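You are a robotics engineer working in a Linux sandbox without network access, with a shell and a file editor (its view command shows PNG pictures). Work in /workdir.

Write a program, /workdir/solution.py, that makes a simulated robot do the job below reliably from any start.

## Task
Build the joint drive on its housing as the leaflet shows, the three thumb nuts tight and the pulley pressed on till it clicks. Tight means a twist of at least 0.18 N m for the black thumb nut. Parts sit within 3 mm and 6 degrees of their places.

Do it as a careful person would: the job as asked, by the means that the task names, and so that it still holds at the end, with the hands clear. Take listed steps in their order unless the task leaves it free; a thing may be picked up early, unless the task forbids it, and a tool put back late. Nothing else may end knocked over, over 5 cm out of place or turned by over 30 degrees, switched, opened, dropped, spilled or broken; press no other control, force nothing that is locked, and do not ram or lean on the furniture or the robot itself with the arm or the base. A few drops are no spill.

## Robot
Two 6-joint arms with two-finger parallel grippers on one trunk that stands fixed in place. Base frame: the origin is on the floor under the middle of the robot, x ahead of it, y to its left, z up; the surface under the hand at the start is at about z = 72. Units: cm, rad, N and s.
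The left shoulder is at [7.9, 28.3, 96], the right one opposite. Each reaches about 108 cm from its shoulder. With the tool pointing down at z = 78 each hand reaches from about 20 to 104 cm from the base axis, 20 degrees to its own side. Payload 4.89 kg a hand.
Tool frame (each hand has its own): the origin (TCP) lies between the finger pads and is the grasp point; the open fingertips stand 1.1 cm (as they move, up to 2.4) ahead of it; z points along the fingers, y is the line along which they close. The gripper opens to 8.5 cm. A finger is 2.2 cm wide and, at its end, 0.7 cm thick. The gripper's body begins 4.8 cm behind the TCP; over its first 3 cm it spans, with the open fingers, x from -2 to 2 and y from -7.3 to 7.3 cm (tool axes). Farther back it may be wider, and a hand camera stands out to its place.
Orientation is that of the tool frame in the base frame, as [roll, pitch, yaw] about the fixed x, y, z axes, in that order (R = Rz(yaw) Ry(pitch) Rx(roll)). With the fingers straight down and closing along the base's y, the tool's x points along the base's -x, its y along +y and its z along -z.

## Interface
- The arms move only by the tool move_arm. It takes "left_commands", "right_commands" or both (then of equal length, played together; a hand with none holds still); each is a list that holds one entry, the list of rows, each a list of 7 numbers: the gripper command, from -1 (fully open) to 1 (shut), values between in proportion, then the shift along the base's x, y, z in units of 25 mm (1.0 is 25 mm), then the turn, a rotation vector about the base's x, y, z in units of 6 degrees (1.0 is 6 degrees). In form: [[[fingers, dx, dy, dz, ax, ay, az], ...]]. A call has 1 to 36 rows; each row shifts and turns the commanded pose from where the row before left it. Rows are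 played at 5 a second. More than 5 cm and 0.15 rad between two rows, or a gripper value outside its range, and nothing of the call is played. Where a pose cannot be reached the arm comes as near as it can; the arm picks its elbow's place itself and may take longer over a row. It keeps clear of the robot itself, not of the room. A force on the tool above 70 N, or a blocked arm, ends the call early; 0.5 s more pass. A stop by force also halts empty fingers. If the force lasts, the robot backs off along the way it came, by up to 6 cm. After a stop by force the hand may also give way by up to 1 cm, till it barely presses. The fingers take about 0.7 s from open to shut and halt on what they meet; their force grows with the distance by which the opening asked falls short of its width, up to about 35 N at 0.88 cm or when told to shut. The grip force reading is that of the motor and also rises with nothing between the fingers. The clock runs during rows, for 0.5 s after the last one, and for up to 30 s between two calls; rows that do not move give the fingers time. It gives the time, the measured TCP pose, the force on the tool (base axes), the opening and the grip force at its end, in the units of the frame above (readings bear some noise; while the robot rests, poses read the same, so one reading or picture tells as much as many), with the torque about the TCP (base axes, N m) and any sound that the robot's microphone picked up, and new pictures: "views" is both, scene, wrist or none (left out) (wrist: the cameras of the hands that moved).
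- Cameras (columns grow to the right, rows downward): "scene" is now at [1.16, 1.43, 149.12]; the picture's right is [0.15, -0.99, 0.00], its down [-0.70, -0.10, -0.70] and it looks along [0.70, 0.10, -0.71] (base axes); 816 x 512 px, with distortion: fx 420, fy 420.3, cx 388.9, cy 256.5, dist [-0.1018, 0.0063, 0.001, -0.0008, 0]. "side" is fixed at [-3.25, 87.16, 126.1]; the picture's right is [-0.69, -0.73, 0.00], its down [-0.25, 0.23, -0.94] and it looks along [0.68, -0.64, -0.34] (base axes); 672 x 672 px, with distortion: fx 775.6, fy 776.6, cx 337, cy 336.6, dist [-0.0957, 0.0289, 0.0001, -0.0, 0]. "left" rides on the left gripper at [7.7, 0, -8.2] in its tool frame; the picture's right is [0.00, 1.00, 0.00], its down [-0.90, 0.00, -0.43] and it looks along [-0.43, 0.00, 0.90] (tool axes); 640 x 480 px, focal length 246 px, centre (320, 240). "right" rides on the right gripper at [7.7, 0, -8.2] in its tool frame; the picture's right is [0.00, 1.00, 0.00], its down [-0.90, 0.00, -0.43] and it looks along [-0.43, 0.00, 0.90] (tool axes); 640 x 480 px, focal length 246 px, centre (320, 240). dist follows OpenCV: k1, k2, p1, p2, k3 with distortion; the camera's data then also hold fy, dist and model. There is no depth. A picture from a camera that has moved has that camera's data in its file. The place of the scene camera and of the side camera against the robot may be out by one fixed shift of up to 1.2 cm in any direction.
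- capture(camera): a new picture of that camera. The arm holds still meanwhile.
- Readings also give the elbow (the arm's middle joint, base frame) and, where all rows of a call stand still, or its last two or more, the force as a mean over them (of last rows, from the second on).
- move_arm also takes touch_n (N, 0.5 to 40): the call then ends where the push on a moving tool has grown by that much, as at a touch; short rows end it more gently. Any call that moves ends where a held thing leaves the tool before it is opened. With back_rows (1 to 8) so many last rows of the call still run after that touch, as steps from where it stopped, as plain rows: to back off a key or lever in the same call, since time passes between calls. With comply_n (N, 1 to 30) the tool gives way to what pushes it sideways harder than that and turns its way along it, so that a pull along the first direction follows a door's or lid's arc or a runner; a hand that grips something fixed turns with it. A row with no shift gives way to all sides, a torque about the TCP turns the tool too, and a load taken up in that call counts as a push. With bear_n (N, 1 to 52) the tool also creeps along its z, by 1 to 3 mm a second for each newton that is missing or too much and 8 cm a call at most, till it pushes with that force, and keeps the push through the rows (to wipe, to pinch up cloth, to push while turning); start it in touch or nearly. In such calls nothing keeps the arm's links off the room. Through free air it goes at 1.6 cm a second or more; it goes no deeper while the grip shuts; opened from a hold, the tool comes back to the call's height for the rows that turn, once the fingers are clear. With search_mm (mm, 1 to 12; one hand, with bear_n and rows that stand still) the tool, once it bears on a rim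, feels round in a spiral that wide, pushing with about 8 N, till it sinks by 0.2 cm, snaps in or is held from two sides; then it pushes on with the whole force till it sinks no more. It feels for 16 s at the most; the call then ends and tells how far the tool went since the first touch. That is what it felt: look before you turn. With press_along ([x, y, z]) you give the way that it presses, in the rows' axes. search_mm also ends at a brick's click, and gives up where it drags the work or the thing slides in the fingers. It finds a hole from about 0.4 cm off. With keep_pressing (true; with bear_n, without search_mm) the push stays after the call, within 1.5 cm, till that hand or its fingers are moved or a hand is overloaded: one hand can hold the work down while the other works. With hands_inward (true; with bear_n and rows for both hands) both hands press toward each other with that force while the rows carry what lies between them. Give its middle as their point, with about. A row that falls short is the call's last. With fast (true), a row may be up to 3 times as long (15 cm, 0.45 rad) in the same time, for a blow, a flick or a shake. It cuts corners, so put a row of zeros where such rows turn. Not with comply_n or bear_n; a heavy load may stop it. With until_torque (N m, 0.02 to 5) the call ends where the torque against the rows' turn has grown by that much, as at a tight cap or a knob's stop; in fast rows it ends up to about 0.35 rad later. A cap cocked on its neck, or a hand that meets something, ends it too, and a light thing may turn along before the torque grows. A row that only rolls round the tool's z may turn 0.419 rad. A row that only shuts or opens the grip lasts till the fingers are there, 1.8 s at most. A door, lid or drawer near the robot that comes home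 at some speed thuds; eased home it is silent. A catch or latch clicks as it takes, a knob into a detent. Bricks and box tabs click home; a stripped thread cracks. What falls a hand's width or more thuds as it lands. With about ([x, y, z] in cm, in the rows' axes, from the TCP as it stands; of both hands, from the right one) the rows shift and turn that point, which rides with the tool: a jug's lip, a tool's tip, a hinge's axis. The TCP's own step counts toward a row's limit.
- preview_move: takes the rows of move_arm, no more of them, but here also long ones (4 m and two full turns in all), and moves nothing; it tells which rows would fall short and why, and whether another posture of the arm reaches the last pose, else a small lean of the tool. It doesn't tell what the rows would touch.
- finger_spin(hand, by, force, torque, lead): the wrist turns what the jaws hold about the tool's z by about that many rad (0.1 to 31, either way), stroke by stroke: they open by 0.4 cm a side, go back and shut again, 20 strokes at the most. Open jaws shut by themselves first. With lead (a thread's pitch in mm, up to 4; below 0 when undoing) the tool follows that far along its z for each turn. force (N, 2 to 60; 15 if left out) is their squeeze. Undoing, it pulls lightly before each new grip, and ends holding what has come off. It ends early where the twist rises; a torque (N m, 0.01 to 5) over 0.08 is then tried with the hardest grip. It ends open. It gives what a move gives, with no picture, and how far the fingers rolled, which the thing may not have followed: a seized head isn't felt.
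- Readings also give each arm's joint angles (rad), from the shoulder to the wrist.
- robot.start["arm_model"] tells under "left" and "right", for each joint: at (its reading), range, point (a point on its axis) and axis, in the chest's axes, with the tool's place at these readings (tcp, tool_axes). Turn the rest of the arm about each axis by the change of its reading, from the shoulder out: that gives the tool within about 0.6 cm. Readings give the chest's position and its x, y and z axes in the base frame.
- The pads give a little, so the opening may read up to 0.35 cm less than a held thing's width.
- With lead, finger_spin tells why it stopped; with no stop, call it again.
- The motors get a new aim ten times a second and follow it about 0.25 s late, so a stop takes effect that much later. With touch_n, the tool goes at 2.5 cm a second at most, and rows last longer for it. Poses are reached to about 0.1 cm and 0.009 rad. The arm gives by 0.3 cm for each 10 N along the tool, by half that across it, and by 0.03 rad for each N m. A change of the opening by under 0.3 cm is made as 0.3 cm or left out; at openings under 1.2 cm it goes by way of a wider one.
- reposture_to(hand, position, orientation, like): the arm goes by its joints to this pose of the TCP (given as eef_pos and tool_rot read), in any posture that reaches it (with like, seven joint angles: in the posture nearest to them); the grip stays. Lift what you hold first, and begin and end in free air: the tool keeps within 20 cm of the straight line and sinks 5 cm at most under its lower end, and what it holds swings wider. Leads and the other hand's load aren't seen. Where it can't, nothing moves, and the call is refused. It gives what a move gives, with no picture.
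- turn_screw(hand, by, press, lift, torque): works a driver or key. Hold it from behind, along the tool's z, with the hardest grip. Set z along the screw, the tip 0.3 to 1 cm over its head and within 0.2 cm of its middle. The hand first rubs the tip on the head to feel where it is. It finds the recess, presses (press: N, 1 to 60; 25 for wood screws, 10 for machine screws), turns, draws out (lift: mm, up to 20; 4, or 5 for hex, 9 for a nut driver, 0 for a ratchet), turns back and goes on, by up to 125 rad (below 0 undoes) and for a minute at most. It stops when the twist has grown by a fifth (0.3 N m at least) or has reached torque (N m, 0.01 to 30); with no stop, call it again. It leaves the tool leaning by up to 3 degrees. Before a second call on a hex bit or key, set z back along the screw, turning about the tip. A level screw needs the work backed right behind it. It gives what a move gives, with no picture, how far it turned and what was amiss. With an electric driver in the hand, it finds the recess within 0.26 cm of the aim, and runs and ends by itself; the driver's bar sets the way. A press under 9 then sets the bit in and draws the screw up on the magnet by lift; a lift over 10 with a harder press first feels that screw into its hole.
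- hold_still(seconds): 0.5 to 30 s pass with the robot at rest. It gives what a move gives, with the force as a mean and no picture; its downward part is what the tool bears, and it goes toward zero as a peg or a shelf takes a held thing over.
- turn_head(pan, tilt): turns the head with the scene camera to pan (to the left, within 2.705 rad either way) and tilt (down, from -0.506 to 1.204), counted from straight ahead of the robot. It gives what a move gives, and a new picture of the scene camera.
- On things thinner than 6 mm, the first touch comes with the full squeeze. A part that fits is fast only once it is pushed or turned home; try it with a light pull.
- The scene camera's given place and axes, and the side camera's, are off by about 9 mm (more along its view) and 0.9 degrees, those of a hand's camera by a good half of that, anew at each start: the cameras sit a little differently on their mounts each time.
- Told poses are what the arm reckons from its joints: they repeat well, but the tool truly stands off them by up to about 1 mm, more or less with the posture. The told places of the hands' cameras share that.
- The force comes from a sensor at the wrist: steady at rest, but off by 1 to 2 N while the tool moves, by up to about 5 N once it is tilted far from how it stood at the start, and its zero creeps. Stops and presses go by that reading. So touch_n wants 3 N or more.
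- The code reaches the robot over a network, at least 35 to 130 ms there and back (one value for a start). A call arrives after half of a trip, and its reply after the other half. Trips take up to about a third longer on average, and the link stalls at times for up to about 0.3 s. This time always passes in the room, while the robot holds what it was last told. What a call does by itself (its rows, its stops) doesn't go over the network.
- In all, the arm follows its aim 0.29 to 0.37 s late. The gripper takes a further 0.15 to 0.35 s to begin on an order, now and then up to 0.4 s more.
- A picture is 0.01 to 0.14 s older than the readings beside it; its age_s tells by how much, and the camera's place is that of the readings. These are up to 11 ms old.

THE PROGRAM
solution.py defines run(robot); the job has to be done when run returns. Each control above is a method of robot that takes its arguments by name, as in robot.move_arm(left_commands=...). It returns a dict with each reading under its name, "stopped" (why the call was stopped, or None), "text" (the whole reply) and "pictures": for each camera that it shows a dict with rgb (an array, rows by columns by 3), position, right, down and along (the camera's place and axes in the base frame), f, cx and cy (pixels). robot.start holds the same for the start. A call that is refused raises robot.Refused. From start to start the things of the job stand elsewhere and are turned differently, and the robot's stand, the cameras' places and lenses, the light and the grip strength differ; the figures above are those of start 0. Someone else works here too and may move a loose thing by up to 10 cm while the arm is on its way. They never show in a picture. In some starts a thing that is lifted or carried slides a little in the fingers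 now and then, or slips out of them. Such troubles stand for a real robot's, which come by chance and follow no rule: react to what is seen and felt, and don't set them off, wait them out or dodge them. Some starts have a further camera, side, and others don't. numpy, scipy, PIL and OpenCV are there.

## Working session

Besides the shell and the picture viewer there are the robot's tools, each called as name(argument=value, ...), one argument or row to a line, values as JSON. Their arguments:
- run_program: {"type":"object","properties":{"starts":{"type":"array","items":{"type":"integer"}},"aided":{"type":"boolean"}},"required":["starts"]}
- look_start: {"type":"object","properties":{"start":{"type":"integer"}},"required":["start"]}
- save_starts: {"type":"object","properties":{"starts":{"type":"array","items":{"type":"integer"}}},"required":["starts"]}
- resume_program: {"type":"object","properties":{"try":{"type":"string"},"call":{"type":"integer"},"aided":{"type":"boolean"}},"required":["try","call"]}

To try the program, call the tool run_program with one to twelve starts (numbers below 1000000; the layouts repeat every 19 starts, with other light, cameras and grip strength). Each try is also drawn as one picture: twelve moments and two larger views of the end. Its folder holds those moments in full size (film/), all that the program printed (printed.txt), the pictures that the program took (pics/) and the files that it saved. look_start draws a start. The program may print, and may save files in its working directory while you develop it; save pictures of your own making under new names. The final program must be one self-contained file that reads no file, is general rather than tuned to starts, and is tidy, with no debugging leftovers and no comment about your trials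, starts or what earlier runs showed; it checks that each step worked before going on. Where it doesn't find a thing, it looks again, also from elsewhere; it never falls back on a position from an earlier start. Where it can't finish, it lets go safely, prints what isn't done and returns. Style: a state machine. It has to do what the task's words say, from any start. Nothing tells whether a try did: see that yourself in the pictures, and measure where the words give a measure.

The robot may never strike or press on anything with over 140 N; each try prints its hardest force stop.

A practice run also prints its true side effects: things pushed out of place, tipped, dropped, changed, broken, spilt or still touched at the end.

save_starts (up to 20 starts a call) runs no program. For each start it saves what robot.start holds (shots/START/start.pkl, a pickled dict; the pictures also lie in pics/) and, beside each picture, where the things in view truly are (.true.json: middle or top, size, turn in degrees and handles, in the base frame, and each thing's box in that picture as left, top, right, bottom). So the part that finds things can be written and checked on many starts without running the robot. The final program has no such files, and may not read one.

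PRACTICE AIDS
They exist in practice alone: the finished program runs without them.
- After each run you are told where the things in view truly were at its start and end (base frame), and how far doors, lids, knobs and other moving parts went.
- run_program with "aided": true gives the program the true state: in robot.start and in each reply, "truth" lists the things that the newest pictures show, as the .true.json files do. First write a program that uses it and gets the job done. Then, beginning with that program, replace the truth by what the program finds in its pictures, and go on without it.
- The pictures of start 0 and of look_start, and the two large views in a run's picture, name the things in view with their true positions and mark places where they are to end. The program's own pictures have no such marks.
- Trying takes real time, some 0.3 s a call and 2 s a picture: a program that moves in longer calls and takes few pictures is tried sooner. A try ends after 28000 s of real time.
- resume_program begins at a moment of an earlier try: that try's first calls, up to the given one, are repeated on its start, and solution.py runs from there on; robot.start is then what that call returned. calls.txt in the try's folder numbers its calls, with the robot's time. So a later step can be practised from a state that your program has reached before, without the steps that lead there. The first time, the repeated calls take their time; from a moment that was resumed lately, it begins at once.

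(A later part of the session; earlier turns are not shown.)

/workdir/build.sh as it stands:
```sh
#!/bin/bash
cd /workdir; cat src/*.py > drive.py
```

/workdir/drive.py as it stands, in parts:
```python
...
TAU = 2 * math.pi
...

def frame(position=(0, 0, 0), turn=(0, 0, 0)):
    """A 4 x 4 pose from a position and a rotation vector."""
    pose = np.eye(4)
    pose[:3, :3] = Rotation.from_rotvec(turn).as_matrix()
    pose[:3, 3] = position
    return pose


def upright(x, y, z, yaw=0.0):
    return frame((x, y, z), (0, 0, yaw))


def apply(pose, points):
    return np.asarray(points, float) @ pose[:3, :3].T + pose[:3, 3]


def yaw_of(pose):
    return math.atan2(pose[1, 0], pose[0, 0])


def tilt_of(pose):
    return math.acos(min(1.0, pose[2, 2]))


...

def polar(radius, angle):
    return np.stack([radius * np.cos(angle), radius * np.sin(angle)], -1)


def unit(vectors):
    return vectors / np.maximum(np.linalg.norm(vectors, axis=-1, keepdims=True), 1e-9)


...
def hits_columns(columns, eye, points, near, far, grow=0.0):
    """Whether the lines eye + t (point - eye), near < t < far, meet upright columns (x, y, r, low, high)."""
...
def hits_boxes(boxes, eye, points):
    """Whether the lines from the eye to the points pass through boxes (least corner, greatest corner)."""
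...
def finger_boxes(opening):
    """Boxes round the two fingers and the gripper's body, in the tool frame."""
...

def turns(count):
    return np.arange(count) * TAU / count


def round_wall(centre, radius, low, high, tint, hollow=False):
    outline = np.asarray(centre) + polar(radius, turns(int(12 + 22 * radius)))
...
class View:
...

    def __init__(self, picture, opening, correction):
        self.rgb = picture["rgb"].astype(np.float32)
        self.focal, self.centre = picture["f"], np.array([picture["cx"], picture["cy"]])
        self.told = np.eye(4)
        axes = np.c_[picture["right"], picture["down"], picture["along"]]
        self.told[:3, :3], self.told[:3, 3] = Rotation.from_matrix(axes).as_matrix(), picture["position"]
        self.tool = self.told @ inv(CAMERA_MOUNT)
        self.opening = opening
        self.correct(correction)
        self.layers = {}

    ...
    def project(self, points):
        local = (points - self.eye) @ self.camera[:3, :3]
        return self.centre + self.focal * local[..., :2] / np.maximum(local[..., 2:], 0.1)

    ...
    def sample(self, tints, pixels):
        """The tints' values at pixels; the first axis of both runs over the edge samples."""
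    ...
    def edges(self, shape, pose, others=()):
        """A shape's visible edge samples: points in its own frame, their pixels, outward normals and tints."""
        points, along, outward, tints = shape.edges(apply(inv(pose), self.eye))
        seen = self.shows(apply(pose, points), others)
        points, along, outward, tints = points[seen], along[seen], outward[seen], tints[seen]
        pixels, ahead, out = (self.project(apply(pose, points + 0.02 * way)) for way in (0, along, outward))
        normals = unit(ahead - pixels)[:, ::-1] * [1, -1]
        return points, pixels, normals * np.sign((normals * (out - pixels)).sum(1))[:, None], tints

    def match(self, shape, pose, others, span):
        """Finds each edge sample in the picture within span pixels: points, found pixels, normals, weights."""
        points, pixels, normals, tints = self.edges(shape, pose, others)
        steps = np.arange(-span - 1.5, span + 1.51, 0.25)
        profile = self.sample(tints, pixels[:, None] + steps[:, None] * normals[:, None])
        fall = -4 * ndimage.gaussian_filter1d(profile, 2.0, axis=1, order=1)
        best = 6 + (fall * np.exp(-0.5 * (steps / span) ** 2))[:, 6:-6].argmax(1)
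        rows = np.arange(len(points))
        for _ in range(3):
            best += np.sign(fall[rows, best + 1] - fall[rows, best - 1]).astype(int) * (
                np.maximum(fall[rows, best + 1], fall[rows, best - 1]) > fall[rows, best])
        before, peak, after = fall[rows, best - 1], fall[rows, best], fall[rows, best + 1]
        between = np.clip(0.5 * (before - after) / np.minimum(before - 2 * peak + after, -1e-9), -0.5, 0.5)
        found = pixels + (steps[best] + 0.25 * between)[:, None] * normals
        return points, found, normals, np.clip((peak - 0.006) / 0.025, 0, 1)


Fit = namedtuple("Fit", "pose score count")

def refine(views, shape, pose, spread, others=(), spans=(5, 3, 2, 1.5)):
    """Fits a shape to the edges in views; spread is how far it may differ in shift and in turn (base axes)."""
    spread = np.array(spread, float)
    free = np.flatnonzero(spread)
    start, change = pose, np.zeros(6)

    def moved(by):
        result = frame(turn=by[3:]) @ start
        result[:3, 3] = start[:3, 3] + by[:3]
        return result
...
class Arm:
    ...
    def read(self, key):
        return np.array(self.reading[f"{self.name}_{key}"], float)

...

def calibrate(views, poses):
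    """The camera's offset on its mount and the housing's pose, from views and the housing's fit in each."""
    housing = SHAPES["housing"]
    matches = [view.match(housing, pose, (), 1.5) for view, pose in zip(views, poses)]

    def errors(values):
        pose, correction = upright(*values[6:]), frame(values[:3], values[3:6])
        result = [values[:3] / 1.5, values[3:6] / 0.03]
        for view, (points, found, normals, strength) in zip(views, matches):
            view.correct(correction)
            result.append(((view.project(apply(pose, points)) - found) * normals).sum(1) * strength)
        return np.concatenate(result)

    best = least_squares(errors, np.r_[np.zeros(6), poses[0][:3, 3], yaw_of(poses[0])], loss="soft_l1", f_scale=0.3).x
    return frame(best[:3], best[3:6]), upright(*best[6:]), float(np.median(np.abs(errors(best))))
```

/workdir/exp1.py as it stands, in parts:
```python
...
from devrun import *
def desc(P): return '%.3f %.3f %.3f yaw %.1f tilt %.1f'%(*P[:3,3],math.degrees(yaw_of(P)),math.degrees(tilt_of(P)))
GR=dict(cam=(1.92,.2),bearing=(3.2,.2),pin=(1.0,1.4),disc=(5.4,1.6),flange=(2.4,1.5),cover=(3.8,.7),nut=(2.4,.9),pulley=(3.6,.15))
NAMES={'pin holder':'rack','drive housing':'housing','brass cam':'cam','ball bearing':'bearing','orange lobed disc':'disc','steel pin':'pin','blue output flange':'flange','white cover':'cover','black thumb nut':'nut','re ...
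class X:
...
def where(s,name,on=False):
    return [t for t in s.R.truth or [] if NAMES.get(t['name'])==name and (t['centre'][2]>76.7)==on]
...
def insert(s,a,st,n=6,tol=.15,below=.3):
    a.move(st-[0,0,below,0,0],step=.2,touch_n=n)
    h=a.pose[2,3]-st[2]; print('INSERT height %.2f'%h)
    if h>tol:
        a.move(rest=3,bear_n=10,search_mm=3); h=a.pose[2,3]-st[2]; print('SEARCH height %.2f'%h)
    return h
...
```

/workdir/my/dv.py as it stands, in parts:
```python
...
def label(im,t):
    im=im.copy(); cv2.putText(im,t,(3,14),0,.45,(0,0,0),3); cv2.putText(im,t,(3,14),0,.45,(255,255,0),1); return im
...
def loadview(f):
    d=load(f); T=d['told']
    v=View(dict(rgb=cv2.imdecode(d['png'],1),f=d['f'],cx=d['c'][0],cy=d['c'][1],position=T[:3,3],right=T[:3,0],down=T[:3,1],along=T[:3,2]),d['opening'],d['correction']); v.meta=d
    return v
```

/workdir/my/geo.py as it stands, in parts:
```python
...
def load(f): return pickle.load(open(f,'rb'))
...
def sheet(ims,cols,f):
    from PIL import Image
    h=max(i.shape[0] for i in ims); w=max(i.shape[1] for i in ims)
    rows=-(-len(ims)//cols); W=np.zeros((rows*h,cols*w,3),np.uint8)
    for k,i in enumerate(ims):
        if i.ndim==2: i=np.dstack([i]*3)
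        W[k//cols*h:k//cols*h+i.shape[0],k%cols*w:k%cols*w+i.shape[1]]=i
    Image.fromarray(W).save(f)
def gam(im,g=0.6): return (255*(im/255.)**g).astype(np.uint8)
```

View /workdir/my/a.png

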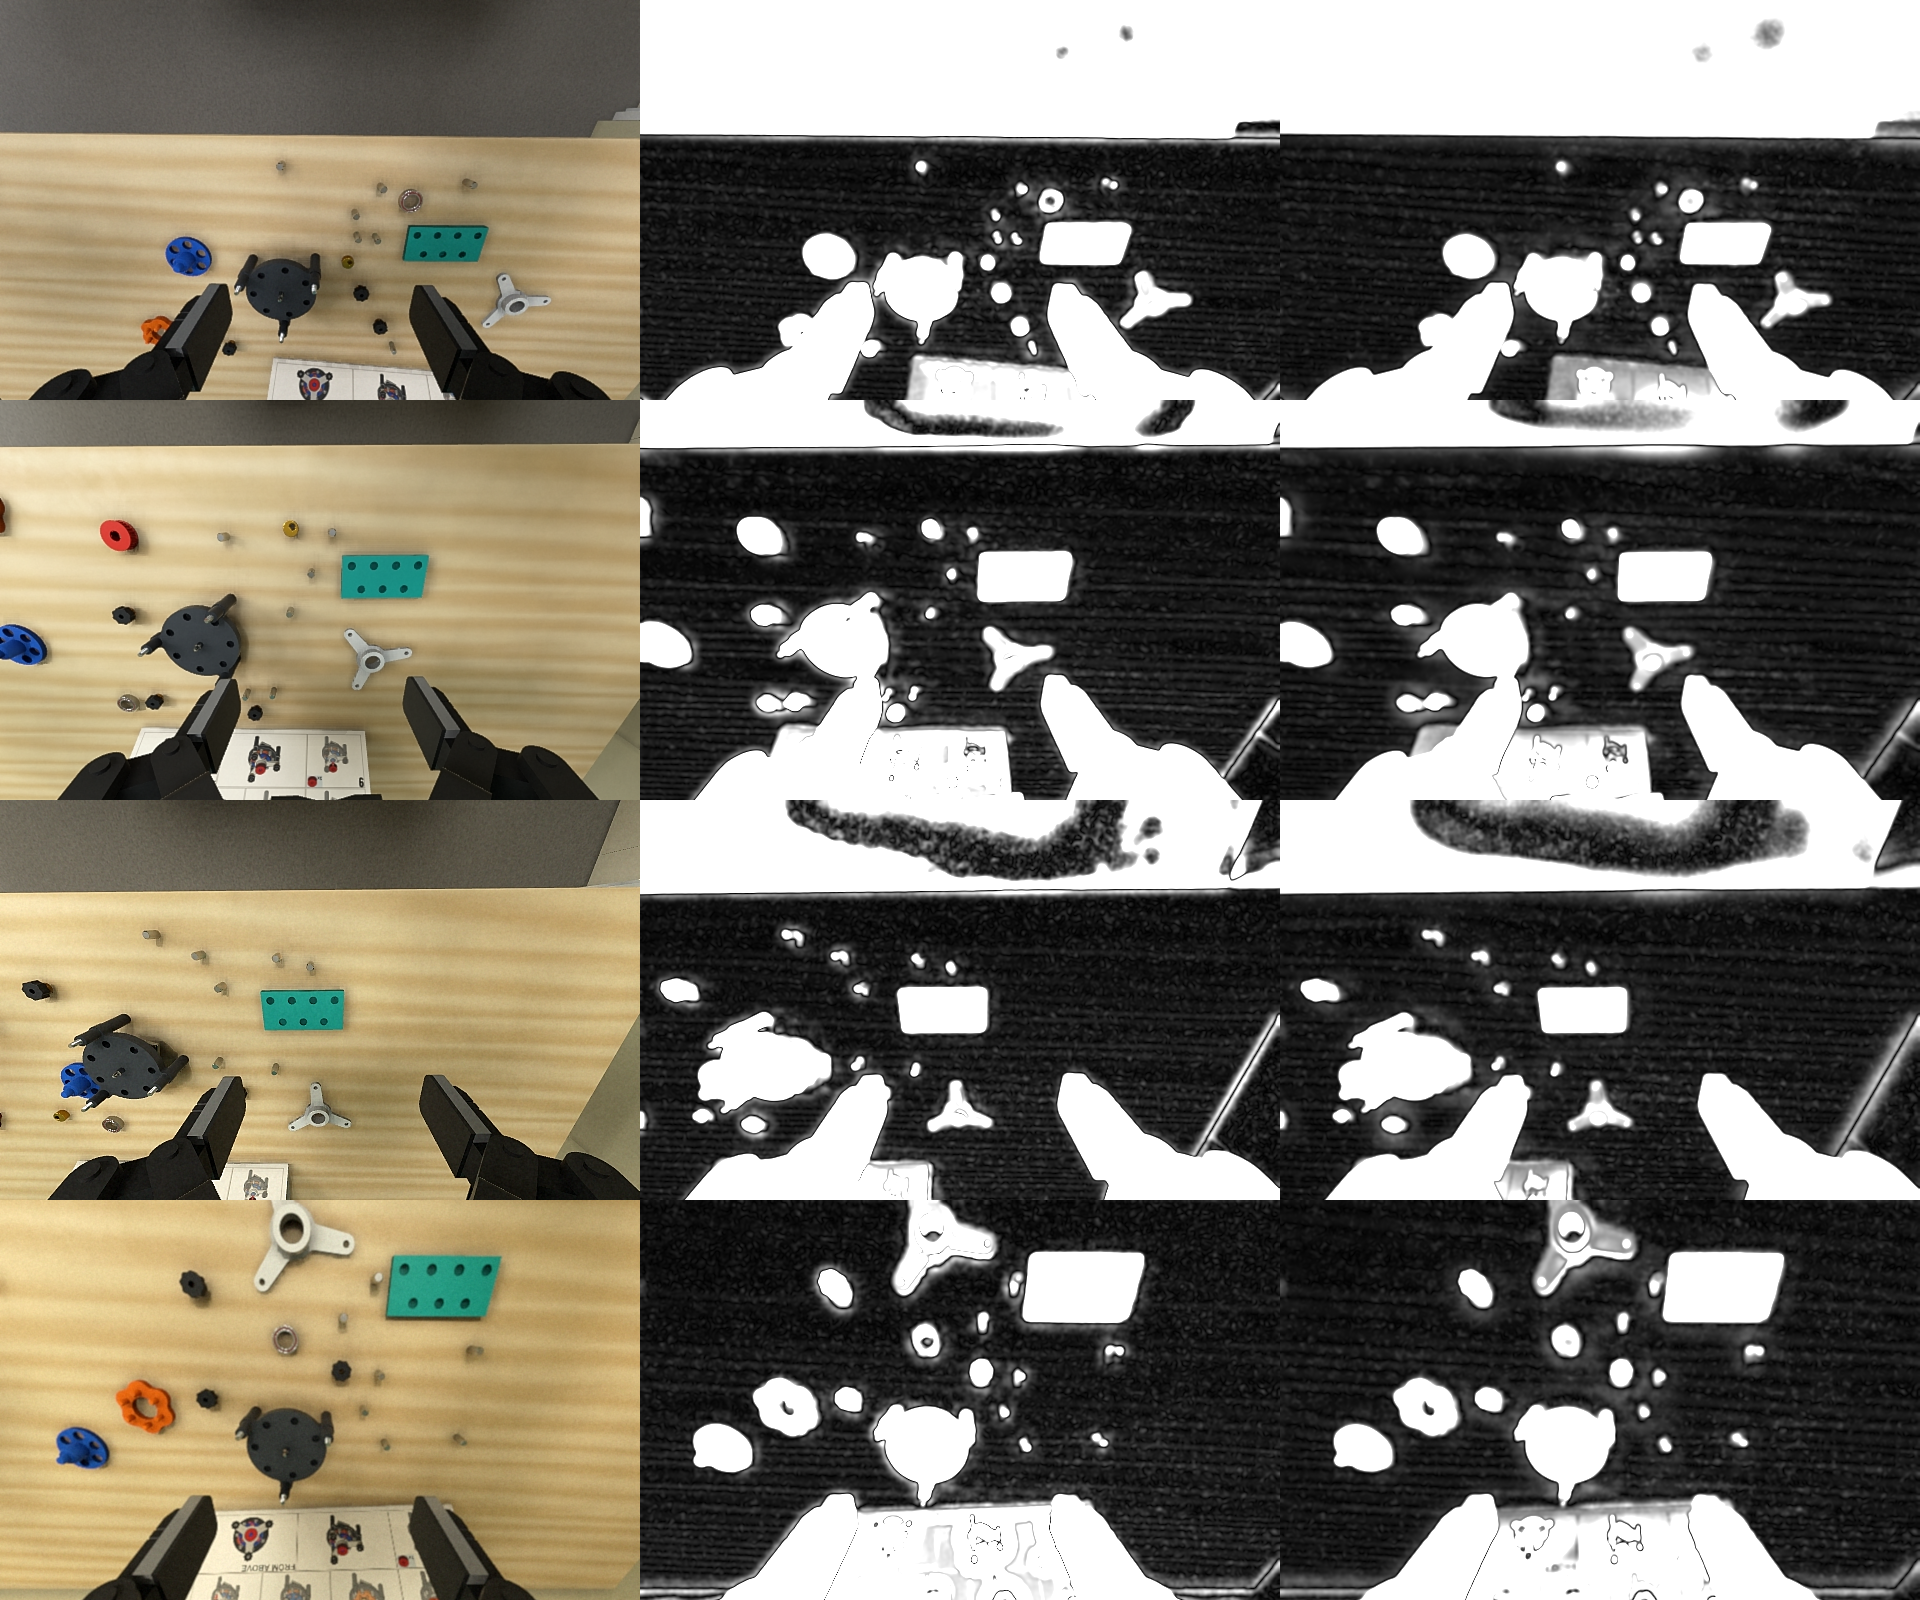

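```bash
cd /workdir; python3 - <<'E'
import sys; sys.path.insert(0,'my')
from dv import *
import glob
ims=[]
for k,half,z in (('cam',1.6,1),('pin',1.6,2.4),('nut',2,2),('bearing',2.3,1)):
    for f in sorted(glob.glob(f'runs/019_*/*top_{k}*'))[:8]:
        v=loadview(f); p=v.project(np.r_[v.meta['guess'],72+z]); h=half*v.focal/(v.eye[2]-72-z); size=240; kk=size/2/h
        M=np.array([[kk,0,size/2-kk*p[0]],[0,kk,size/2-kk*p[1]]])
        ims.append(label(gam(np.clip(cv2.warpAffine(v.rgb,M,(size,size),flags=cv2.INTER_CUBIC),0,255),.8),f[14:16]+' %.0f'%(v.eye[2]-72)))
    while len(ims)%8: ims.append(np.zeros((240,240,3),np.uint8))
sheet(ims,8,'my/a.png')
E
```

```text
(no output)
```

View /workdir/my/a.png

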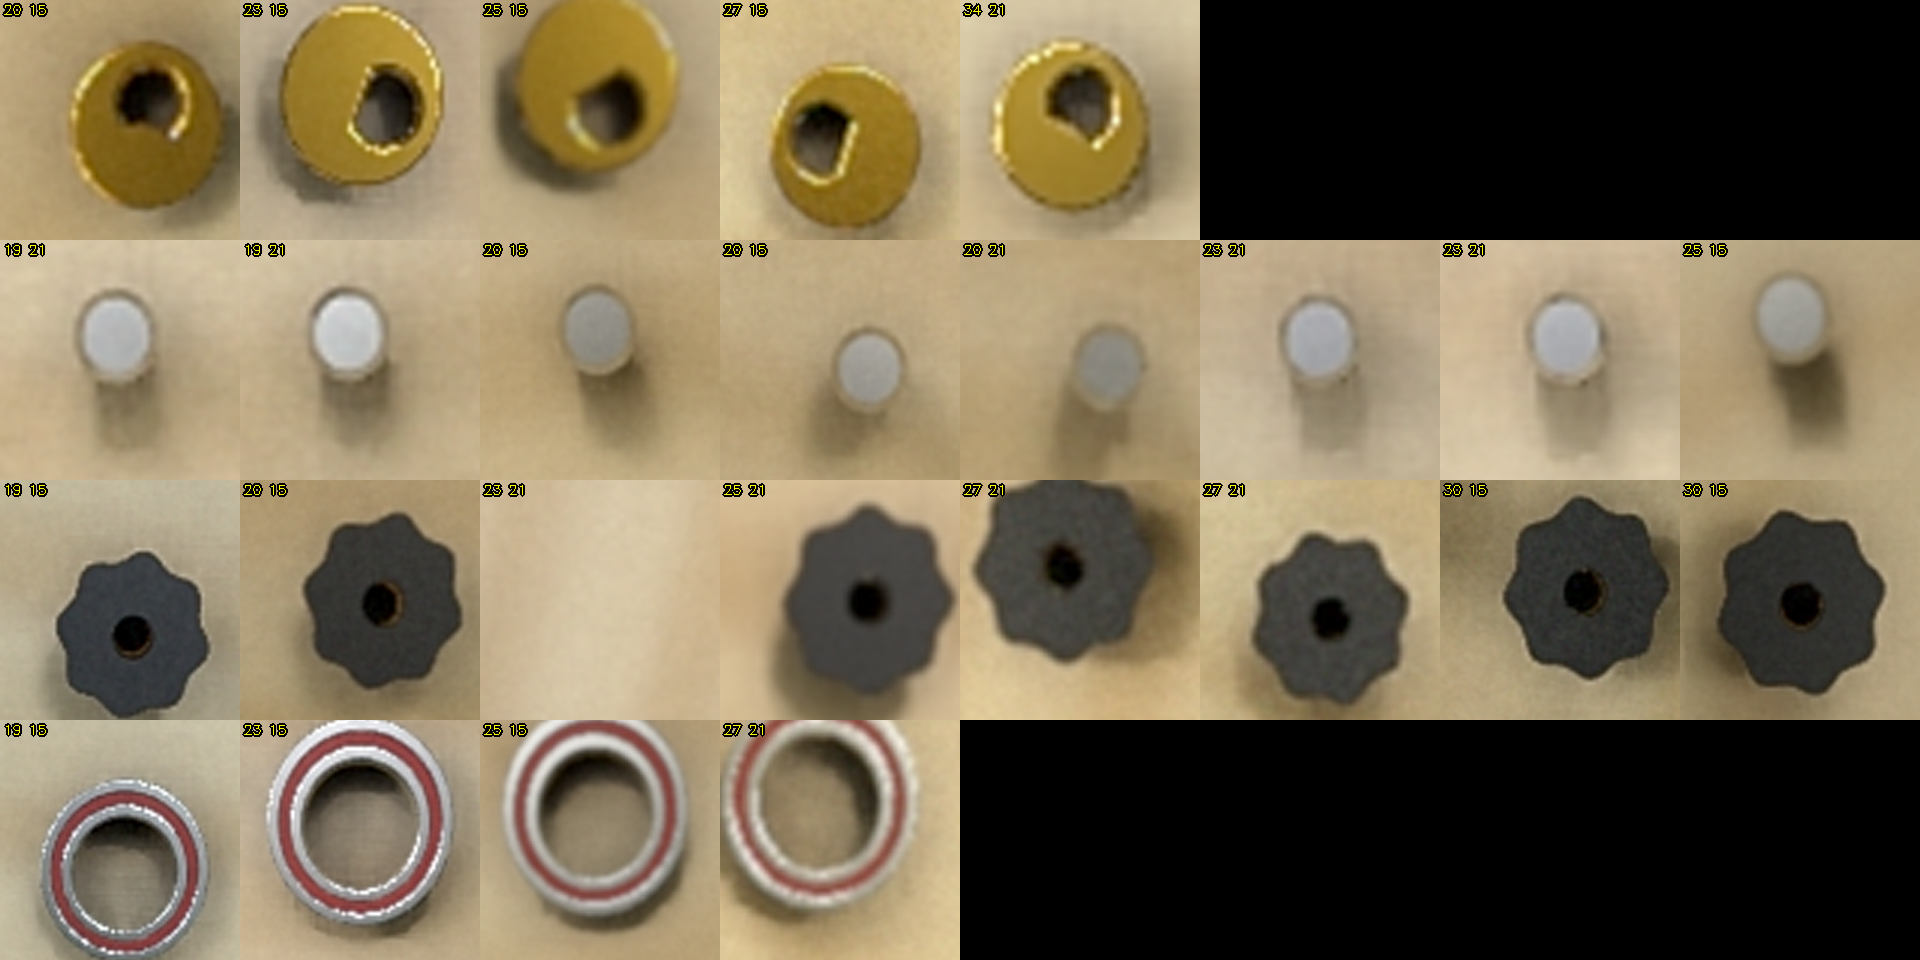

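```bash
cd /workdir; cat > src/20_shapes.py <<'E'
# ---------------------------------------------------------------- the parts

PLATE = 5.5
PIN_RING = 4.0
POST_RING = 5.7
SHOULDER = 7.8
STUD_TOP = 9.2
THROW = 0.3
PEG_RING = 2.3
PIN_ANGLES = turns(7)
POST_ANGLES = TAU / 4 + turns(3)
PEG_ANGLES = TAU / 12 + turns(6)

# How a part's colour differs from what lies beside it, as (lighter, redder, bluer). ANY leaves that open.
ANY = (0, 0, 0)
DARK, LIGHT = (-0.6, 0, 0), (1.0, 0, 0)
ORANGE, RED, BLUE, BRASS = (0, 0.6, -0.5), (0, 1.0, -0.1), (0, -0.2, 0.6), (0, 0, -1.0)


class Wall:
    """An upright wall round a closed outline. Without height it is a mark or a hole's rim on a flat face."""

    def __init__(self, outline, low, high, tint, hollow=False, axis=None):
        ahead = unit(np.roll(outline, -1, 0) - np.roll(outline, 1, 0))
        self.outline, self.low, self.high, self.tint, self.axis = outline, low, high, tint, axis
        self.outward = ahead[:, ::-1] * ([-1, 1] if hollow else [1, -1])

    def samples(self, eye):
        """Points of the wall's silhouette, with the way along it and the way out of the part."""
        facing = ((eye[:2] - self.outline) * self.outward).sum(1) > 0
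        lower, upper = facing == (eye[2] > self.low), facing == (eye[2] < self.high)
        chosen = np.r_[np.flatnonzero(lower), np.flatnonzero(upper)]
        points = np.c_[self.outline[chosen], np.repeat([self.low, self.high], [lower.sum(), upper.sum()])]
        outward = np.c_[self.outward[chosen], np.zeros(len(points))]
        along = np.cross(outward, [0, 0, 1])
        if self.axis is not None and self.high - self.low > 0.7:
            centre, radius = self.axis
            offset = eye[:2] - centre
            distance = np.linalg.norm(offset)
            if distance > 3 * radius:
                heights = np.arange(self.low + 0.15, self.high - 0.1, 0.2)
                angles = math.atan2(offset[1], offset[0]) + np.array([-1, 1]) * math.acos(radius / distance)
                flank = np.repeat(polar(1, angles), len(heights), 0)
                points = np.r_[points, np.c_[centre + radius * flank, np.tile(heights, 2)]]
                outward = np.r_[outward, np.c_[flank, np.zeros(len(flank))]]
                along = np.r_[along, np.tile([0, 0, 1], (len(flank), 1))]
        return points, along, outward


def round_wall(centre, radius, low, high, tint, hollow=False):
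    outline = np.asarray(centre) + polar(radius, turns(int(14 + 20 * radius)))
    return Wall(outline, low, high, tint, hollow, None if hollow else (np.asarray(centre), radius))


def rim(centre, radius, height, tint):
    return round_wall(centre, radius, height, height, tint, hollow=True)


class Shape:
    """A kind of thing: the walls that pictures show of it, and columns (x, y, r, low, high) that fill it."""

    def __init__(self, name, walls, columns, symmetry=TAU):
        self.name, self.walls, self.columns, self.symmetry = name, walls, np.array(columns, float), symmetry
        self.radius = (np.hypot(*self.columns[:, :2].T) + self.columns[:, 2]).max()
        self.height = self.columns[:, 4].max()
        x, y, radius, low, high = self.columns.T[:, :, None, None]
        ring = polar(1, turns(12)).T
        self.rims = np.stack(np.broadcast_arrays(x + radius * ring[0], y + radius * ring[1],
                                                 np.concatenate([low, high], 1)), -1).reshape(-1, 24, 3)

    def edges(self, eye):
        """The edges seen from a point in the shape's frame: points, along, outward and tint of each sample."""
        parts = [wall.samples(eye) for wall in self.walls]
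        points, along, outward = (np.concatenate(field) for field in zip(*parts))
        counts = [len(part[0]) for part in parts]
        tints = np.repeat([wall.tint for wall in self.walls], counts, 0)
        flat = np.repeat([wall.low == wall.high for wall in self.walls], counts)
        lifted = points + np.where(flat[:, None], 0.05 * unit(eye - points), 0.1 * outward)
        hidden = hits_columns(self.columns, eye, lifted, 0, 1)
        hidden |= ~flat & hits_columns(self.columns, eye, lifted, 1, 9)
        return points[~hidden], along[~hidden], outward[~hidden], tints[~hidden]


def make_housing(open_holes):
    posts = polar(POST_RING, POST_ANGLES)
    stack = [(0.75, 0.0, 4.3), (0.85, 4.3, PLATE), (0.67, PLATE, SHOULDER)]
    walls = [round_wall((0, 0), 5.1, 4.3, PLATE, DARK)]
    walls += [round_wall(post, *piece, DARK) for post in posts for piece in stack]
    walls += [rim(polar(PIN_RING, PIN_ANGLES[k]), 0.51, PLATE, LIGHT) for k in open_holes]
    columns = [(0, 0, 5.1, 4.3, PLATE), (0, 0, 2.8, 0.6, 4.3), (0, 0, 0.35, PLATE, PLATE + 1.7)]
    columns += [(*post, *piece) for post in posts for piece in stack + [(0.3, SHOULDER, STUD_TOP)]]
    return Shape("housing", walls, columns)


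def make_cam():
    keyhole = polar(0.47, turns(28))
    keyhole[:, 0] = np.minimum(keyhole[:, 0], 0.33) - THROW
    walls = [round_wall((0, 0), 0.96, 0.03, 0.97, BRASS), Wall(keyhole, 1.0, 1.0, BRASS, hollow=True)]
    return Shape("cam", walls, [(0, 0, 0.96, 0, 1.0)])


def make_bearing():
    walls = [round_wall((0, 0), 1.4, 1.0, 1.0, RED), rim((0, 0), 1.2, 1.0, RED)]
    return Shape("bearing", walls, [(0, 0, 1.6, 0, 1.0)], 0)


def make_pin():
    return Shape("pin", [round_wall((0, 0), 0.39, 2.4, 2.4, ANY)], [(0, 0, 0.5, 0, 2.2), (0, 0, 0.39, 2.2, 2.4)], 0)


def make_disc():
    angles = turns(120)
    outline = polar(3.48 - 0.29 * np.cos(6 * angles) - 0.035 * np.cos(12 * angles), angles)
    columns = [(0, 0, 3.1, 0, 1.0)] + [(*lobe, 1.1, 0, 1.0) for lobe in polar(2.6, PEG_ANGLES)]
    columns += [(*peg, 0.4, 1.0, 2.2) for peg in polar(PEG_RING, PEG_ANGLES)]
    return Shape("disc", [Wall(outline, 0, 1.0, ORANGE), rim((0, 0), 1.62, 1.0, ANY)], columns, TAU / 6)


def make_flange():
    walls = [round_wall((0, 0), 3.4, 0, 0.7, BLUE)]
    walls += [rim(hole, 0.73, 0.7, BLUE) for hole in polar(PEG_RING, PEG_ANGLES)]
    return Shape("flange", walls, [(0, 0, 3.4, 0, 0.7), (0, 0, 1.2, 0.7, 3.0), (0, 0, 0.6, 3.0, 4.2)], TAU / 6)


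def make_cover():
    flank = np.linspace((2.0, -1.1), (POST_RING, -0.85), 16, endpoint=False)
    end = (POST_RING, 0) + polar(0.85, np.linspace(-TAU / 4, TAU / 4, 13))
    arm = np.r_[flank, end, flank[::-1] * (1, -1), polar(2.28, np.radians(np.linspace(36, 84, 9)))]
    outline = np.concatenate([arm @ upright(0, 0, 0, angle)[:2, :2].T for angle in POST_ANGLES])
    walls = [Wall(outline, 0, 0.55, ANY), rim((0, 0), 1.23, 1.75, ANY)]
    walls += [rim(hole, 0.3, 0.55, LIGHT) for hole in polar(POST_RING, POST_ANGLES)]
    columns = [(0, 0, 2.25, 0, 0.55), (0, 0, 1.9, 0.55, 1.75)]
    columns += [(*polar(out, angle), 0.85, 0, 0.55) for angle in POST_ANGLES for out in np.linspace(2.7, POST_RING, 5)]
    return Shape("cover", walls, columns, TAU / 3)


def make_nut():
    angles = turns(64)
    outline = polar(1.22 + 0.07 * np.cos(8 * angles) + 0.012 * np.cos(16 * angles), angles)
    walls = [Wall(outline, 0.8, 2.0, DARK), rim((0, 0), 0.34, 2.0, LIGHT)]
    return Shape("nut", walls, [(0, 0, 1.2, 0.8, 2.0), (0, 0, 0.7, 0, 0.8)], TAU / 8)


def make_pulley():
    walls = [round_wall((0, 0), 1.79, 0, 1.6, RED), rim((0, 0), 0.63, 1.6, RED)]
    return Shape("pulley", walls, [(0, 0, 1.79, 0, 1.6)], 0)


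SHAPES = {shape.name: shape for shape in (
    make_housing(range(7)), make_cam(), make_bearing(), make_pin(), make_disc(), make_flange(), make_cover(),
    make_nut(), make_pulley())}


E
python3 - <<'E'
import re
s=open('/workdir/src/10_geometry.py').read()
s=s.replace('''def polar(radius, angle):''','''def turns(count):
    return np.arange(count) * TAU / count


def polar(radius, angle):''')
open('/workdir/src/10_geometry.py','w').write(s)
E
cat > src/30_vision.py <<'E'
# ---------------------------------------------------------------- fitting shapes to pictures

CAMERA_MOUNT = frame((7.68, 0, -8.2), (0, -0.4443, 0)) @ frame(turn=(0, 0, TAU / 4))
OPPONENT = np.array([[1 / 3, 1, -0.5], [1 / 3, -1, -0.5], [1 / 3, 0, 1]], np.float32)
ANY_SCALE = np.array([0.6, 2.0, 1.3], np.float32)

Thing = namedtuple("Thing", "shape pose")
Fit = namedtuple("Fit", "pose score")


def wood_colour(rgb):
    pixels = rgb[::4, ::4].reshape(-1, 3)
    warmth = (pixels[:, 0] - pixels[:, 2]) / (pixels.sum(1) + 1)
    wooden = pixels[(warmth > 0.09) & (warmth < 0.3) & (pixels.sum(1) > 250)]
    return np.median(wooden if len(wooden) else pixels + 1, 0)


def pick_out(image, pixels):
    """An image's values at pixels, which come as rows of (column, row) pairs."""
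    return cv2.remap(image, pixels.astype(np.float32), None, cv2.INTER_LINEAR)


class View:
    """A hand camera's picture, balanced on the bench's wood, with the poses of the tool and of the camera."""

    def __init__(self, picture, opening, correction):
        rgb = picture["rgb"].astype(np.float32)
        self.balanced = cv2.GaussianBlur(rgb, (0, 0), 0.6) / wood_colour(rgb)
        self.colours = self.balanced @ OPPONENT
        self.focal, self.centre = picture["f"], np.array([picture["cx"], picture["cy"]])
        self.told = np.eye(4)
        axes = np.c_[picture["right"], picture["down"], picture["along"]]
        self.told[:3, :3], self.told[:3, 3] = Rotation.from_matrix(axes).as_matrix(), picture["position"]
        self.tool = self.told @ inv(CAMERA_MOUNT)
        self.opening = opening
        self.correct(correction)

    def correct(self, correction):
        self.camera = self.told @ correction
        self.eye = self.camera[:3, 3]

    def project(self, points):
        local = (points - self.eye) @ self.camera[:3, :3]
        return self.centre + self.focal * local[..., :2] / np.maximum(local[..., 2:], 0.1)

    def shows(self, points, others=()):
        """Which points are in the picture and hidden neither by the fingers nor by other things."""
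        pixels = self.project(points)
        seen = ((pixels > 4) & (pixels < np.array(self.colours.shape[1::-1]) - 5)).all(1)
        to_tool = inv(self.tool)
        seen &= ~hits_boxes(finger_boxes(self.opening), apply(to_tool, self.eye), apply(to_tool, points))
        for shape, pose in others:
            to_shape = inv(pose)
            seen &= ~hits_columns(shape.columns, apply(to_shape, self.eye), apply(to_shape, points), 0, 0.985, 0.1)
        return seen

    def edges(self, shape, pose, others=()):
        """A shape's visible edge samples: points in its own frame, their pixels, outward normals and tints."""
        points, along, outward, tints = shape.edges(apply(inv(pose), self.eye))
        seen = self.shows(apply(pose, points), others)
        points, along, outward, tints = points[seen], along[seen], outward[seen], tints[seen]
        pixels, ahead, out = (self.project(apply(pose, points + 0.02 * way)) for way in (0, along, outward))
        normals = unit(ahead - pixels)[:, ::-1] * [1, -1]
        return points, pixels, normals * np.sign((normals * (out - pixels)).sum(1))[:, None], tints

    def match(self, shape, pose, others, span):
        """Finds each edge sample in the picture within span pixels: points, found pixels, normals, weights."""
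        points, pixels, normals, tints = self.edges(shape, pose, others)
        if len(points) == 0:
            return points, pixels, normals, np.zeros(0)
        steps = np.arange(-span - 1.5, span + 1.51, 0.25)
        profile = pick_out(self.colours, pixels[:, None] + steps[:, None] * normals[:, None])
        fall = contrast(-4 * ndimage.gaussian_filter1d(profile, 2.0, axis=1, order=1), tints)
        best = 6 + (fall * np.exp(-0.5 * (steps / span) ** 2))[:, 6:-6].argmax(1)
        rows = np.arange(len(points))
        for _ in range(3):
            before, peak, after = (fall[rows, best + k] for k in (-1, 0, 1))
            best += np.sign(after - before).astype(int) * (np.maximum(after, before) > peak)
        before, peak, after = (fall[rows, best + k] for k in (-1, 0, 1))
        between = np.clip(0.5 * (before - after) / np.minimum(before - 2 * peak + after, -1e-9), -0.5, 0.5)
        found = pixels + (steps[best] + 0.25 * between)[:, None] * normals
        return points, found, normals, np.clip((peak / (profile[rows, best, 0] + 0.3) - 0.012) / 0.04, 0, 1)


def contrast(difference, tints):
    """How well colour differences (inside less outside; samples by places by 3) agree with the samples' tints."""
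    tinted = (difference * tints[:, None]).sum(-1)
    return np.where(tints.any(1)[:, None], tinted, np.linalg.norm(difference * ANY_SCALE, axis=-1))


def refine(views, shape, pose, spread, others=(), spans=(5, 3, 2, 1.5)):
    """Fits a shape to the edges in views; spread is how far it may differ in shift and in turn (base axes)."""
    spread = np.array(spread, float) * [1, 1, 1, 1, 1, bool(shape.symmetry) or tilt_of(pose) > 1]
    free = np.flatnonzero(spread)
    start, change = pose, np.zeros(6)

    def moved(by):
        result = frame(turn=by[3:]) @ start
        result[:3, 3] = start[:3, 3] + by[:3]
        return result

    def errors(by):
        placed = moved(by)
        return np.concatenate([((view.project(apply(placed, points)) - found) * normals).sum(1)
                               for view, (points, found, normals, _) in zip(views, matches)])

    for span in spans:
        matches = [view.match(shape, moved(change), others, span) for view in views]
        strength = np.concatenate([match[3] for match in matches])
        if len(strength) < 8:
            return Fit(start, 0.0)
        for _ in range(5):
            error = errors(change)
            slope = np.stack([(errors(change + 1e-4 * np.eye(6)[k]) - error) / 1e-4 for k in free], 1)
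            weight = strength / (1 + (error / (0.3 * span)) ** 2)
            prior = 1 / spread[free] ** 2
            change[free] -= np.linalg.solve(slope.T @ (weight[:, None] * slope) + np.diag(prior),
                                            slope.T @ (weight * error) + prior * change[free])
    return Fit(moved(change), float(np.mean(strength * (np.abs(errors(change)) < 0.9))))


def sweep(view, shape, pose, reach, others=(), period=0.0):
    """The pose within reach of a guess, turned by up to a period, where a shape's edges show the most contrast."""
    step = max(1.6 * np.linalg.norm(pose[:3, 3] - view.eye) / view.focal, reach / 30)
    count = int(np.clip(period * shape.radius / (3 * step), 4, 60)) if period else 1
    best, best_pose = -np.inf, pose
    grid = np.arange(-round(reach / step), round(reach / step) + 1) * step
    shifts = np.stack([*np.meshgrid(grid, grid), np.zeros((len(grid),) * 2)], -1).reshape(-1, 3)
    for yaw in np.arange(count) * period / count:
        turned = turned_by(pose, yaw)
        points, _, normals, tints = view.edges(shape, turned, others)
        if len(points) < 8:
            continue
        keep = np.linspace(0, len(points) - 1, min(len(points), 120)).astype(int)
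        pixels = view.project(apply(turned, points[keep])[:, None] + shifts)
        inside, outside = (pick_out(view.colours, pixels + side * normals[keep, None]) for side in (-1.5, 1.5))
        agreement = np.tanh(contrast(inside - outside, tints[keep]) / (inside[..., 0] + 0.3) / 0.15).mean(0)
        if agreement.max() > best:
            best, best_pose = agreement.max(), frame(shifts[agreement.argmax()]) @ turned
    return best_pose


def calibrate(views, poses):
    """The camera's offset on its mount and the housing's pose, from views and the housing's fit in each."""
    housing = SHAPES["housing"]
    matches = [view.match(housing, pose, (), 1.5) for view, pose in zip(views, poses)]

    def errors(values):
        pose, correction = upright(*values[6:]), frame(values[:3], values[3:6])
        result = [values[:3] / 1.5, values[3:6] / 0.03]
        for view, (points, found, normals, strength) in zip(views, matches):
            view.correct(correction)
            result.append(((view.project(apply(pose, points)) - found) * normals).sum(1) * strength)
        return np.concatenate(result)

    best = least_squares(errors, np.r_[np.zeros(6), poses[0][:3, 3], yaw_of(poses[0])], loss="soft_l1", f_scale=0.3).x
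    return frame(best[:3], best[3:6]), upright(*best[6:]), float(np.median(np.abs(errors(best))))


E
python3 - <<'E'
s=open('/workdir/src/40_arm.py').read()
s=s[:s.index('def calibrate')]
open('/workdir/src/40_arm.py','w').write(s)
s=open('/workdir/src/10_geometry.py').read()
s=s.replace('''def apply(pose, points):''','''def turned_by(pose, yaw):
    """A pose turned about the vertical through its origin."""
    return upright(*pose[:3, 3], yaw) @ frame(-pose[:3, 3]) @ pose


def apply(pose, points):''')
open('/workdir/src/10_geometry.py','w').write(s)
E
./build.sh
cat > my/dv.py <<'E'
import sys; sys.path.insert(0,'/workdir'); sys.path.insert(0,'/workdir/my')
from drive import *
from geo import load, sheet, gam
import time, glob, pickle, os
np.set_printoptions(precision=3,suppress=True,linewidth=200)
NAMES={'pin holder':'rack','drive housing':'housing','brass cam':'cam','ball bearing':'bearing','orange lobed disc':'disc','steel pin':'pin','blue output flange':'flange','white cover':'cover','black thumb nut':'nut','red pulley':'pulley','leaflet':'leaflet'}
def overlay(view,items,size=500,half=None,g=.75,centre=None):
    """items: list of (shape,pose,others)"""
    E=[view.match(s,p,o,1.5)+(view.edges(s,p,o)[1],) for s,p,o in items]
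    px=np.concatenate([e[4] for e in E]) if len(E) else np.zeros((0,2))
    if len(px)==0: px=np.array([[220,140],[420,340.]])
    c=(px.min(0)+px.max(0))/2 if centre is None else np.array(centre,float); half=half or max(np.ptp(px,axis=0).max()/2*1.15+6,18); k=size/2/half
    M=np.array([[k,0,size/2-k*c[0]],[0,k,size/2-k*c[1]]])
    im=gam(np.clip(cv2.warpAffine(view.rgb,M,(size,size),flags=cv2.INTER_CUBIC),0,255),g).copy()
    for pts,f,n,w,p in E:
        for a,b,ww in zip(p,f,w):
            ok=ww>.4 and np.linalg.norm(a-b)<.9
            cv2.circle(im,tuple(np.round((M@[*a,1])*16).astype(int)),20,(0,255,0) if ok else (255,0,255),-1,cv2.LINE_AA,4)
    return im
def label(im,t):
    im=im.copy(); cv2.putText(im,t,(3,14),0,.45,(0,0,0),3); cv2.putText(im,t,(3,14),0,.45,(255,255,0),1); return im
def desc(P): return '%.3f %.3f %.3f yaw %.1f tilt %.1f'%(*P[:3,3],math.degrees(yaw_of(P)),math.degrees(tilt_of(P)))
def loadview(f,correction=None):
    d=load(f); T=d['told']; rgb=cv2.imdecode(d['png'],1)
    v=View(dict(rgb=rgb,f=d['f'],cx=d['c'][0],cy=d['c'][1],position=T[:3,3],right=T[:3,0],down=T[:3,1],along=T[:3,2]),d['opening'],d['correction'] if correction is None else correction); v.meta=d; v.rgb=rgb.astype(np.float32); v.file=f
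    return v
E
cat > my/v1.py <<'E'
from dv import *
# calibrate both arms in the 019 runs
hs=SHAPES['housing']; out={}
for d in sorted(glob.glob('runs/019_*')):
    T=load(d+'/things.pkl'); c=[t for t in T if t['name']=='drive housing'][0]; out[d]={}
    for h in('left','right'):
        t0=time.time(); views=[loadview(f) for f in sorted(glob.glob(f'{d}/*calib_{h}*'))]; poses=[]; sc=[]
        for v in views:
            P=sweep(v,hs,poses[-1] if poses else upright(*c['centre'][:2],72),2,period=0 if poses else TAU); f=refine([v],hs,P,(2,2,1,.02,.02,.3)); poses.append(f.pose); sc.append(f.score)
        C,H,e=calibrate(views,poses); out[d][h]=(C,H)
        print(d[-7:],h,np.array(sc),C[:3,3],np.degrees(Rotation.from_matrix(C[:3,:3]).as_rotvec()),desc(H),c['yaw'],'%.3f %.1fs'%(e,time.time()-t0))
pickle.dump(out,open('my/cal019.pkl','wb'))
E
python3 my/v1.py
```

```text
start19 left [0.919 0.865 0.879 0.88 ] [-0.16  -0.102  0.494] [-0.454  0.829  0.327] 80.954 8.786 72.009 yaw 122.8 tilt 0.0 123.0 0.196 0.9s
start19 right [0.899 0.941 0.959 0.917] [-0.082 -0.018 -1.314] [-0.169  0.094 -0.331] 80.946 8.800 72.173 yaw 123.1 tilt 0.0 123.0 0.178 0.8s
start20 left [0.931 0.921 0.874 0.899] [-0.022  0.39  -0.24 ] [-0.517 -0.03   0.604] 77.399 -2.211 72.013 yaw 38.1 tilt 0.0 38.0 0.207 0.8s
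start20 right [0.96  0.877 0.877 0.9  ] [-0.403  0.14  -0.669] [-0.37   0.271 -0.233] 77.394 -2.201 72.074 yaw 38.5 tilt 0.0 38.0 0.204 0.8s
start23 left [0.938 0.867 0.866 0.892] [-0.132  0.081  0.08 ] [-0.523  0.387 -0.364] 80.941 5.471 72.065 yaw -88.4 tilt 0.0 -88.0 0.188 0.8s
start23 right [0.926 0.922 0.876 0.869] [ 0.312 -0.215 -0.052] [ 0.085  0.13  -0.208] 80.914 5.506 72.086 yaw -88.3 tilt 0.0 -88.0 0.259 0.8s
start25 left [0.862 0.867 0.848 0.878] [0.114 0.325 0.07 ] [-0.213  0.227 -0.197] 82.012 -15.789 71.893 yaw -45.4 tilt 0.0 -45.0 0.326 0.6s
start25 right [0.892 0.855 0.92  0.85 ] [-0.321 -0.236  0.364] [-0.528  0.112  0.355] 82.109 -15.681 72.117 yaw -45.5 tilt 0.0 -45.0 0.296 0.8s
start27 left [0.937 0.917 0.859 0.888] [ 0.183 -0.255  1.059] [-0.775  0.431 -0.213] 93.403 7.167 71.984 yaw -93.7 tilt 0.0 -94.0 0.275 0.8s
start27 right [0.947 0.937 0.943 0.928] [ 0.022  0.06  -0.9  ] [-0.156 -0.284 -0.458] 93.396 7.177 72.105 yaw -93.8 tilt 0.0 -94.0 0.236 0.7s
start30 left [0.892 0.881 0.882 0.892] [-0.453  0.125 -0.425] [-0.746  0.412  0.072] 71.511 16.018 72.022 yaw -0.3 tilt 0.0 0.0 0.207 0.8s
start30 right [0.881 0.883 0.941 0.897] [-0.113 -0.175 -0.008] [-0.327  0.488 -0.231] 71.492 16.010 72.053 yaw -0.1 tilt 0.0 0.0 0.185 0.8s
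start34 left [0.918 0.914 0.893 0.924] [-0.19   0.181 -1.029] [-0.688  0.633  0.685] 72.901 -4.998 72.061 yaw -64.5 tilt 0.0 -65.0 0.173 0.8s
start34 right [0.935 0.9   0.895 0.879] [0.258 0.092 0.264] [0.038 0.073 0.164] 72.832 -5.025 71.997 yaw -64.6 tilt 0.0 -65.0 0.245 0.9s
start36 left [0.895 0.928 0.86  0.875] [-0.527  0.445 -0.119] [-0.455 -0.128  0.708] 76.854 5.095 72.070 yaw -15.5 tilt 0.0 -15.0 0.202 0.9s
start36 right [0.908 0.916 0.928 0.917] [ 0.15  -0.466  0.048] [-0.497 -0.182 -0.038] 76.863 5.076 72.150 yaw -15.2 tilt 0.0 -15.0 0.188 0.8s
```

```bash
cd /workdir; cat > my/v2.py <<'E'
from dv import *
hs=SHAPES['housing']; cal=load('my/cal019.pkl'); rows=[]; ims=[]
for d in cal:
    for h in cal[d]:
        C,H=cal[d][h]
        for k,f in enumerate(sorted(glob.glob(f'{d}/*calib_{h}*'))):
            v=loadview(f,C); g=refine([v],hs,H,(1,1,1,.05,.05,.3),spans=(2,1.5))
            pts,found,n,w=v.match(hs,g.pose,(),1.5)
            e=((found-v.project(apply(g.pose,pts)))*n).sum(1)*np.linalg.norm(apply(g.pose,pts)-v.eye,axis=1)/v.focal
            r=np.hypot(*pts[:,:2].T); post=np.min(np.linalg.norm(pts[:,None,:2]-polar(POST_RING,POST_ANGLES),axis=2),1)
            for p,ee,ww,rr,pp in zip(pts,e,w,r,post):
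                key=('plate %.1f'%p[2]) if abs(rr-5.1)<1e-6 else ('post r%.2f %s'%(pp,'z%.1f'%p[2] if min(abs(p[2]-np.array([0,4.3,5.5,7.8])))<1e-6 else 'side%d'%p[2])) if pp<.86 else 'hole'
                if ww>.5: rows.append((key,ee))
            if d.endswith(('20','25')) and h=='left': ims.append(overlay(v,[(hs,g.pose,())],480))
            if h=='left' and d[-2:] in('19','20','25'): print(d[-2:],h,k,desc(inv(H)@g.pose))
for k in sorted(set(r[0] for r in rows)):
    e=np.array([r[1] for r in rows if r[0]==k]); print(k,len(e),'%.3f %.3f'%(np.median(e),1.48*np.median(abs(e-np.median(e)))))
sheet(ims,4,'my/a.png')
E
python3 my/v2.py
```

```text
19 left 0 -0.011 -0.003 -0.010 yaw 0.0 tilt 0.0
19 left 1 -0.002 0.003 0.014 yaw -0.1 tilt 0.1
19 left 2 0.022 0.008 -0.010 yaw -0.0 tilt 0.3
19 left 3 0.011 -0.005 -0.002 yaw 0.0 tilt 0.2
20 left 0 0.005 0.008 -0.000 yaw -0.0 tilt 0.1
20 left 1 -0.002 0.004 -0.010 yaw 0.1 tilt 0.1
20 left 2 -0.011 0.003 -0.005 yaw 0.0 tilt 0.1
20 left 3 0.008 -0.009 -0.007 yaw -0.1 tilt 0.1
25 left 0 0.040 0.001 -0.028 yaw 0.3 tilt 0.2
25 left 1 -0.026 0.002 0.030 yaw -0.1 tilt 0.1
25 left 2 -0.002 -0.003 -0.010 yaw -0.1 tilt 0.2
25 left 3 0.142 0.056 -0.086 yaw 0.5 tilt 0.4
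hole 10263 0.010 0.015
plate 4.3 1423 -0.006 0.027
plate 4.5 7 -0.030 0.026
plate 4.7 7 -0.037 0.030
plate 4.9 7 -0.041 0.009
plate 5.1 7 -0.035 0.012
plate 5.3 7 -0.033 0.011
plate 5.5 3677 -0.017 0.014
post r0.67 side5 76 0.016 0.023
post r0.67 side6 1278 0.006 0.019
post r0.67 side7 1162 0.004 0.014
post r0.67 z7.8 1480 -0.006 0.017
post r0.75 side0 841 0.006 0.017
post r0.75 side1 805 0.006 0.015
post r0.75 side2 802 0.011 0.018
post r0.75 side3 797 0.061 0.063
post r0.75 side4 134 0.119 0.011
post r0.75 z0.0 1226 -0.029 0.045
post r0.85 side4 564 0.016 0.014
post r0.85 side5 451 0.022 0.014
post r0.85 z4.3 529 0.030 0.031
post r0.85 z5.5 1112 0.034 0.021
```

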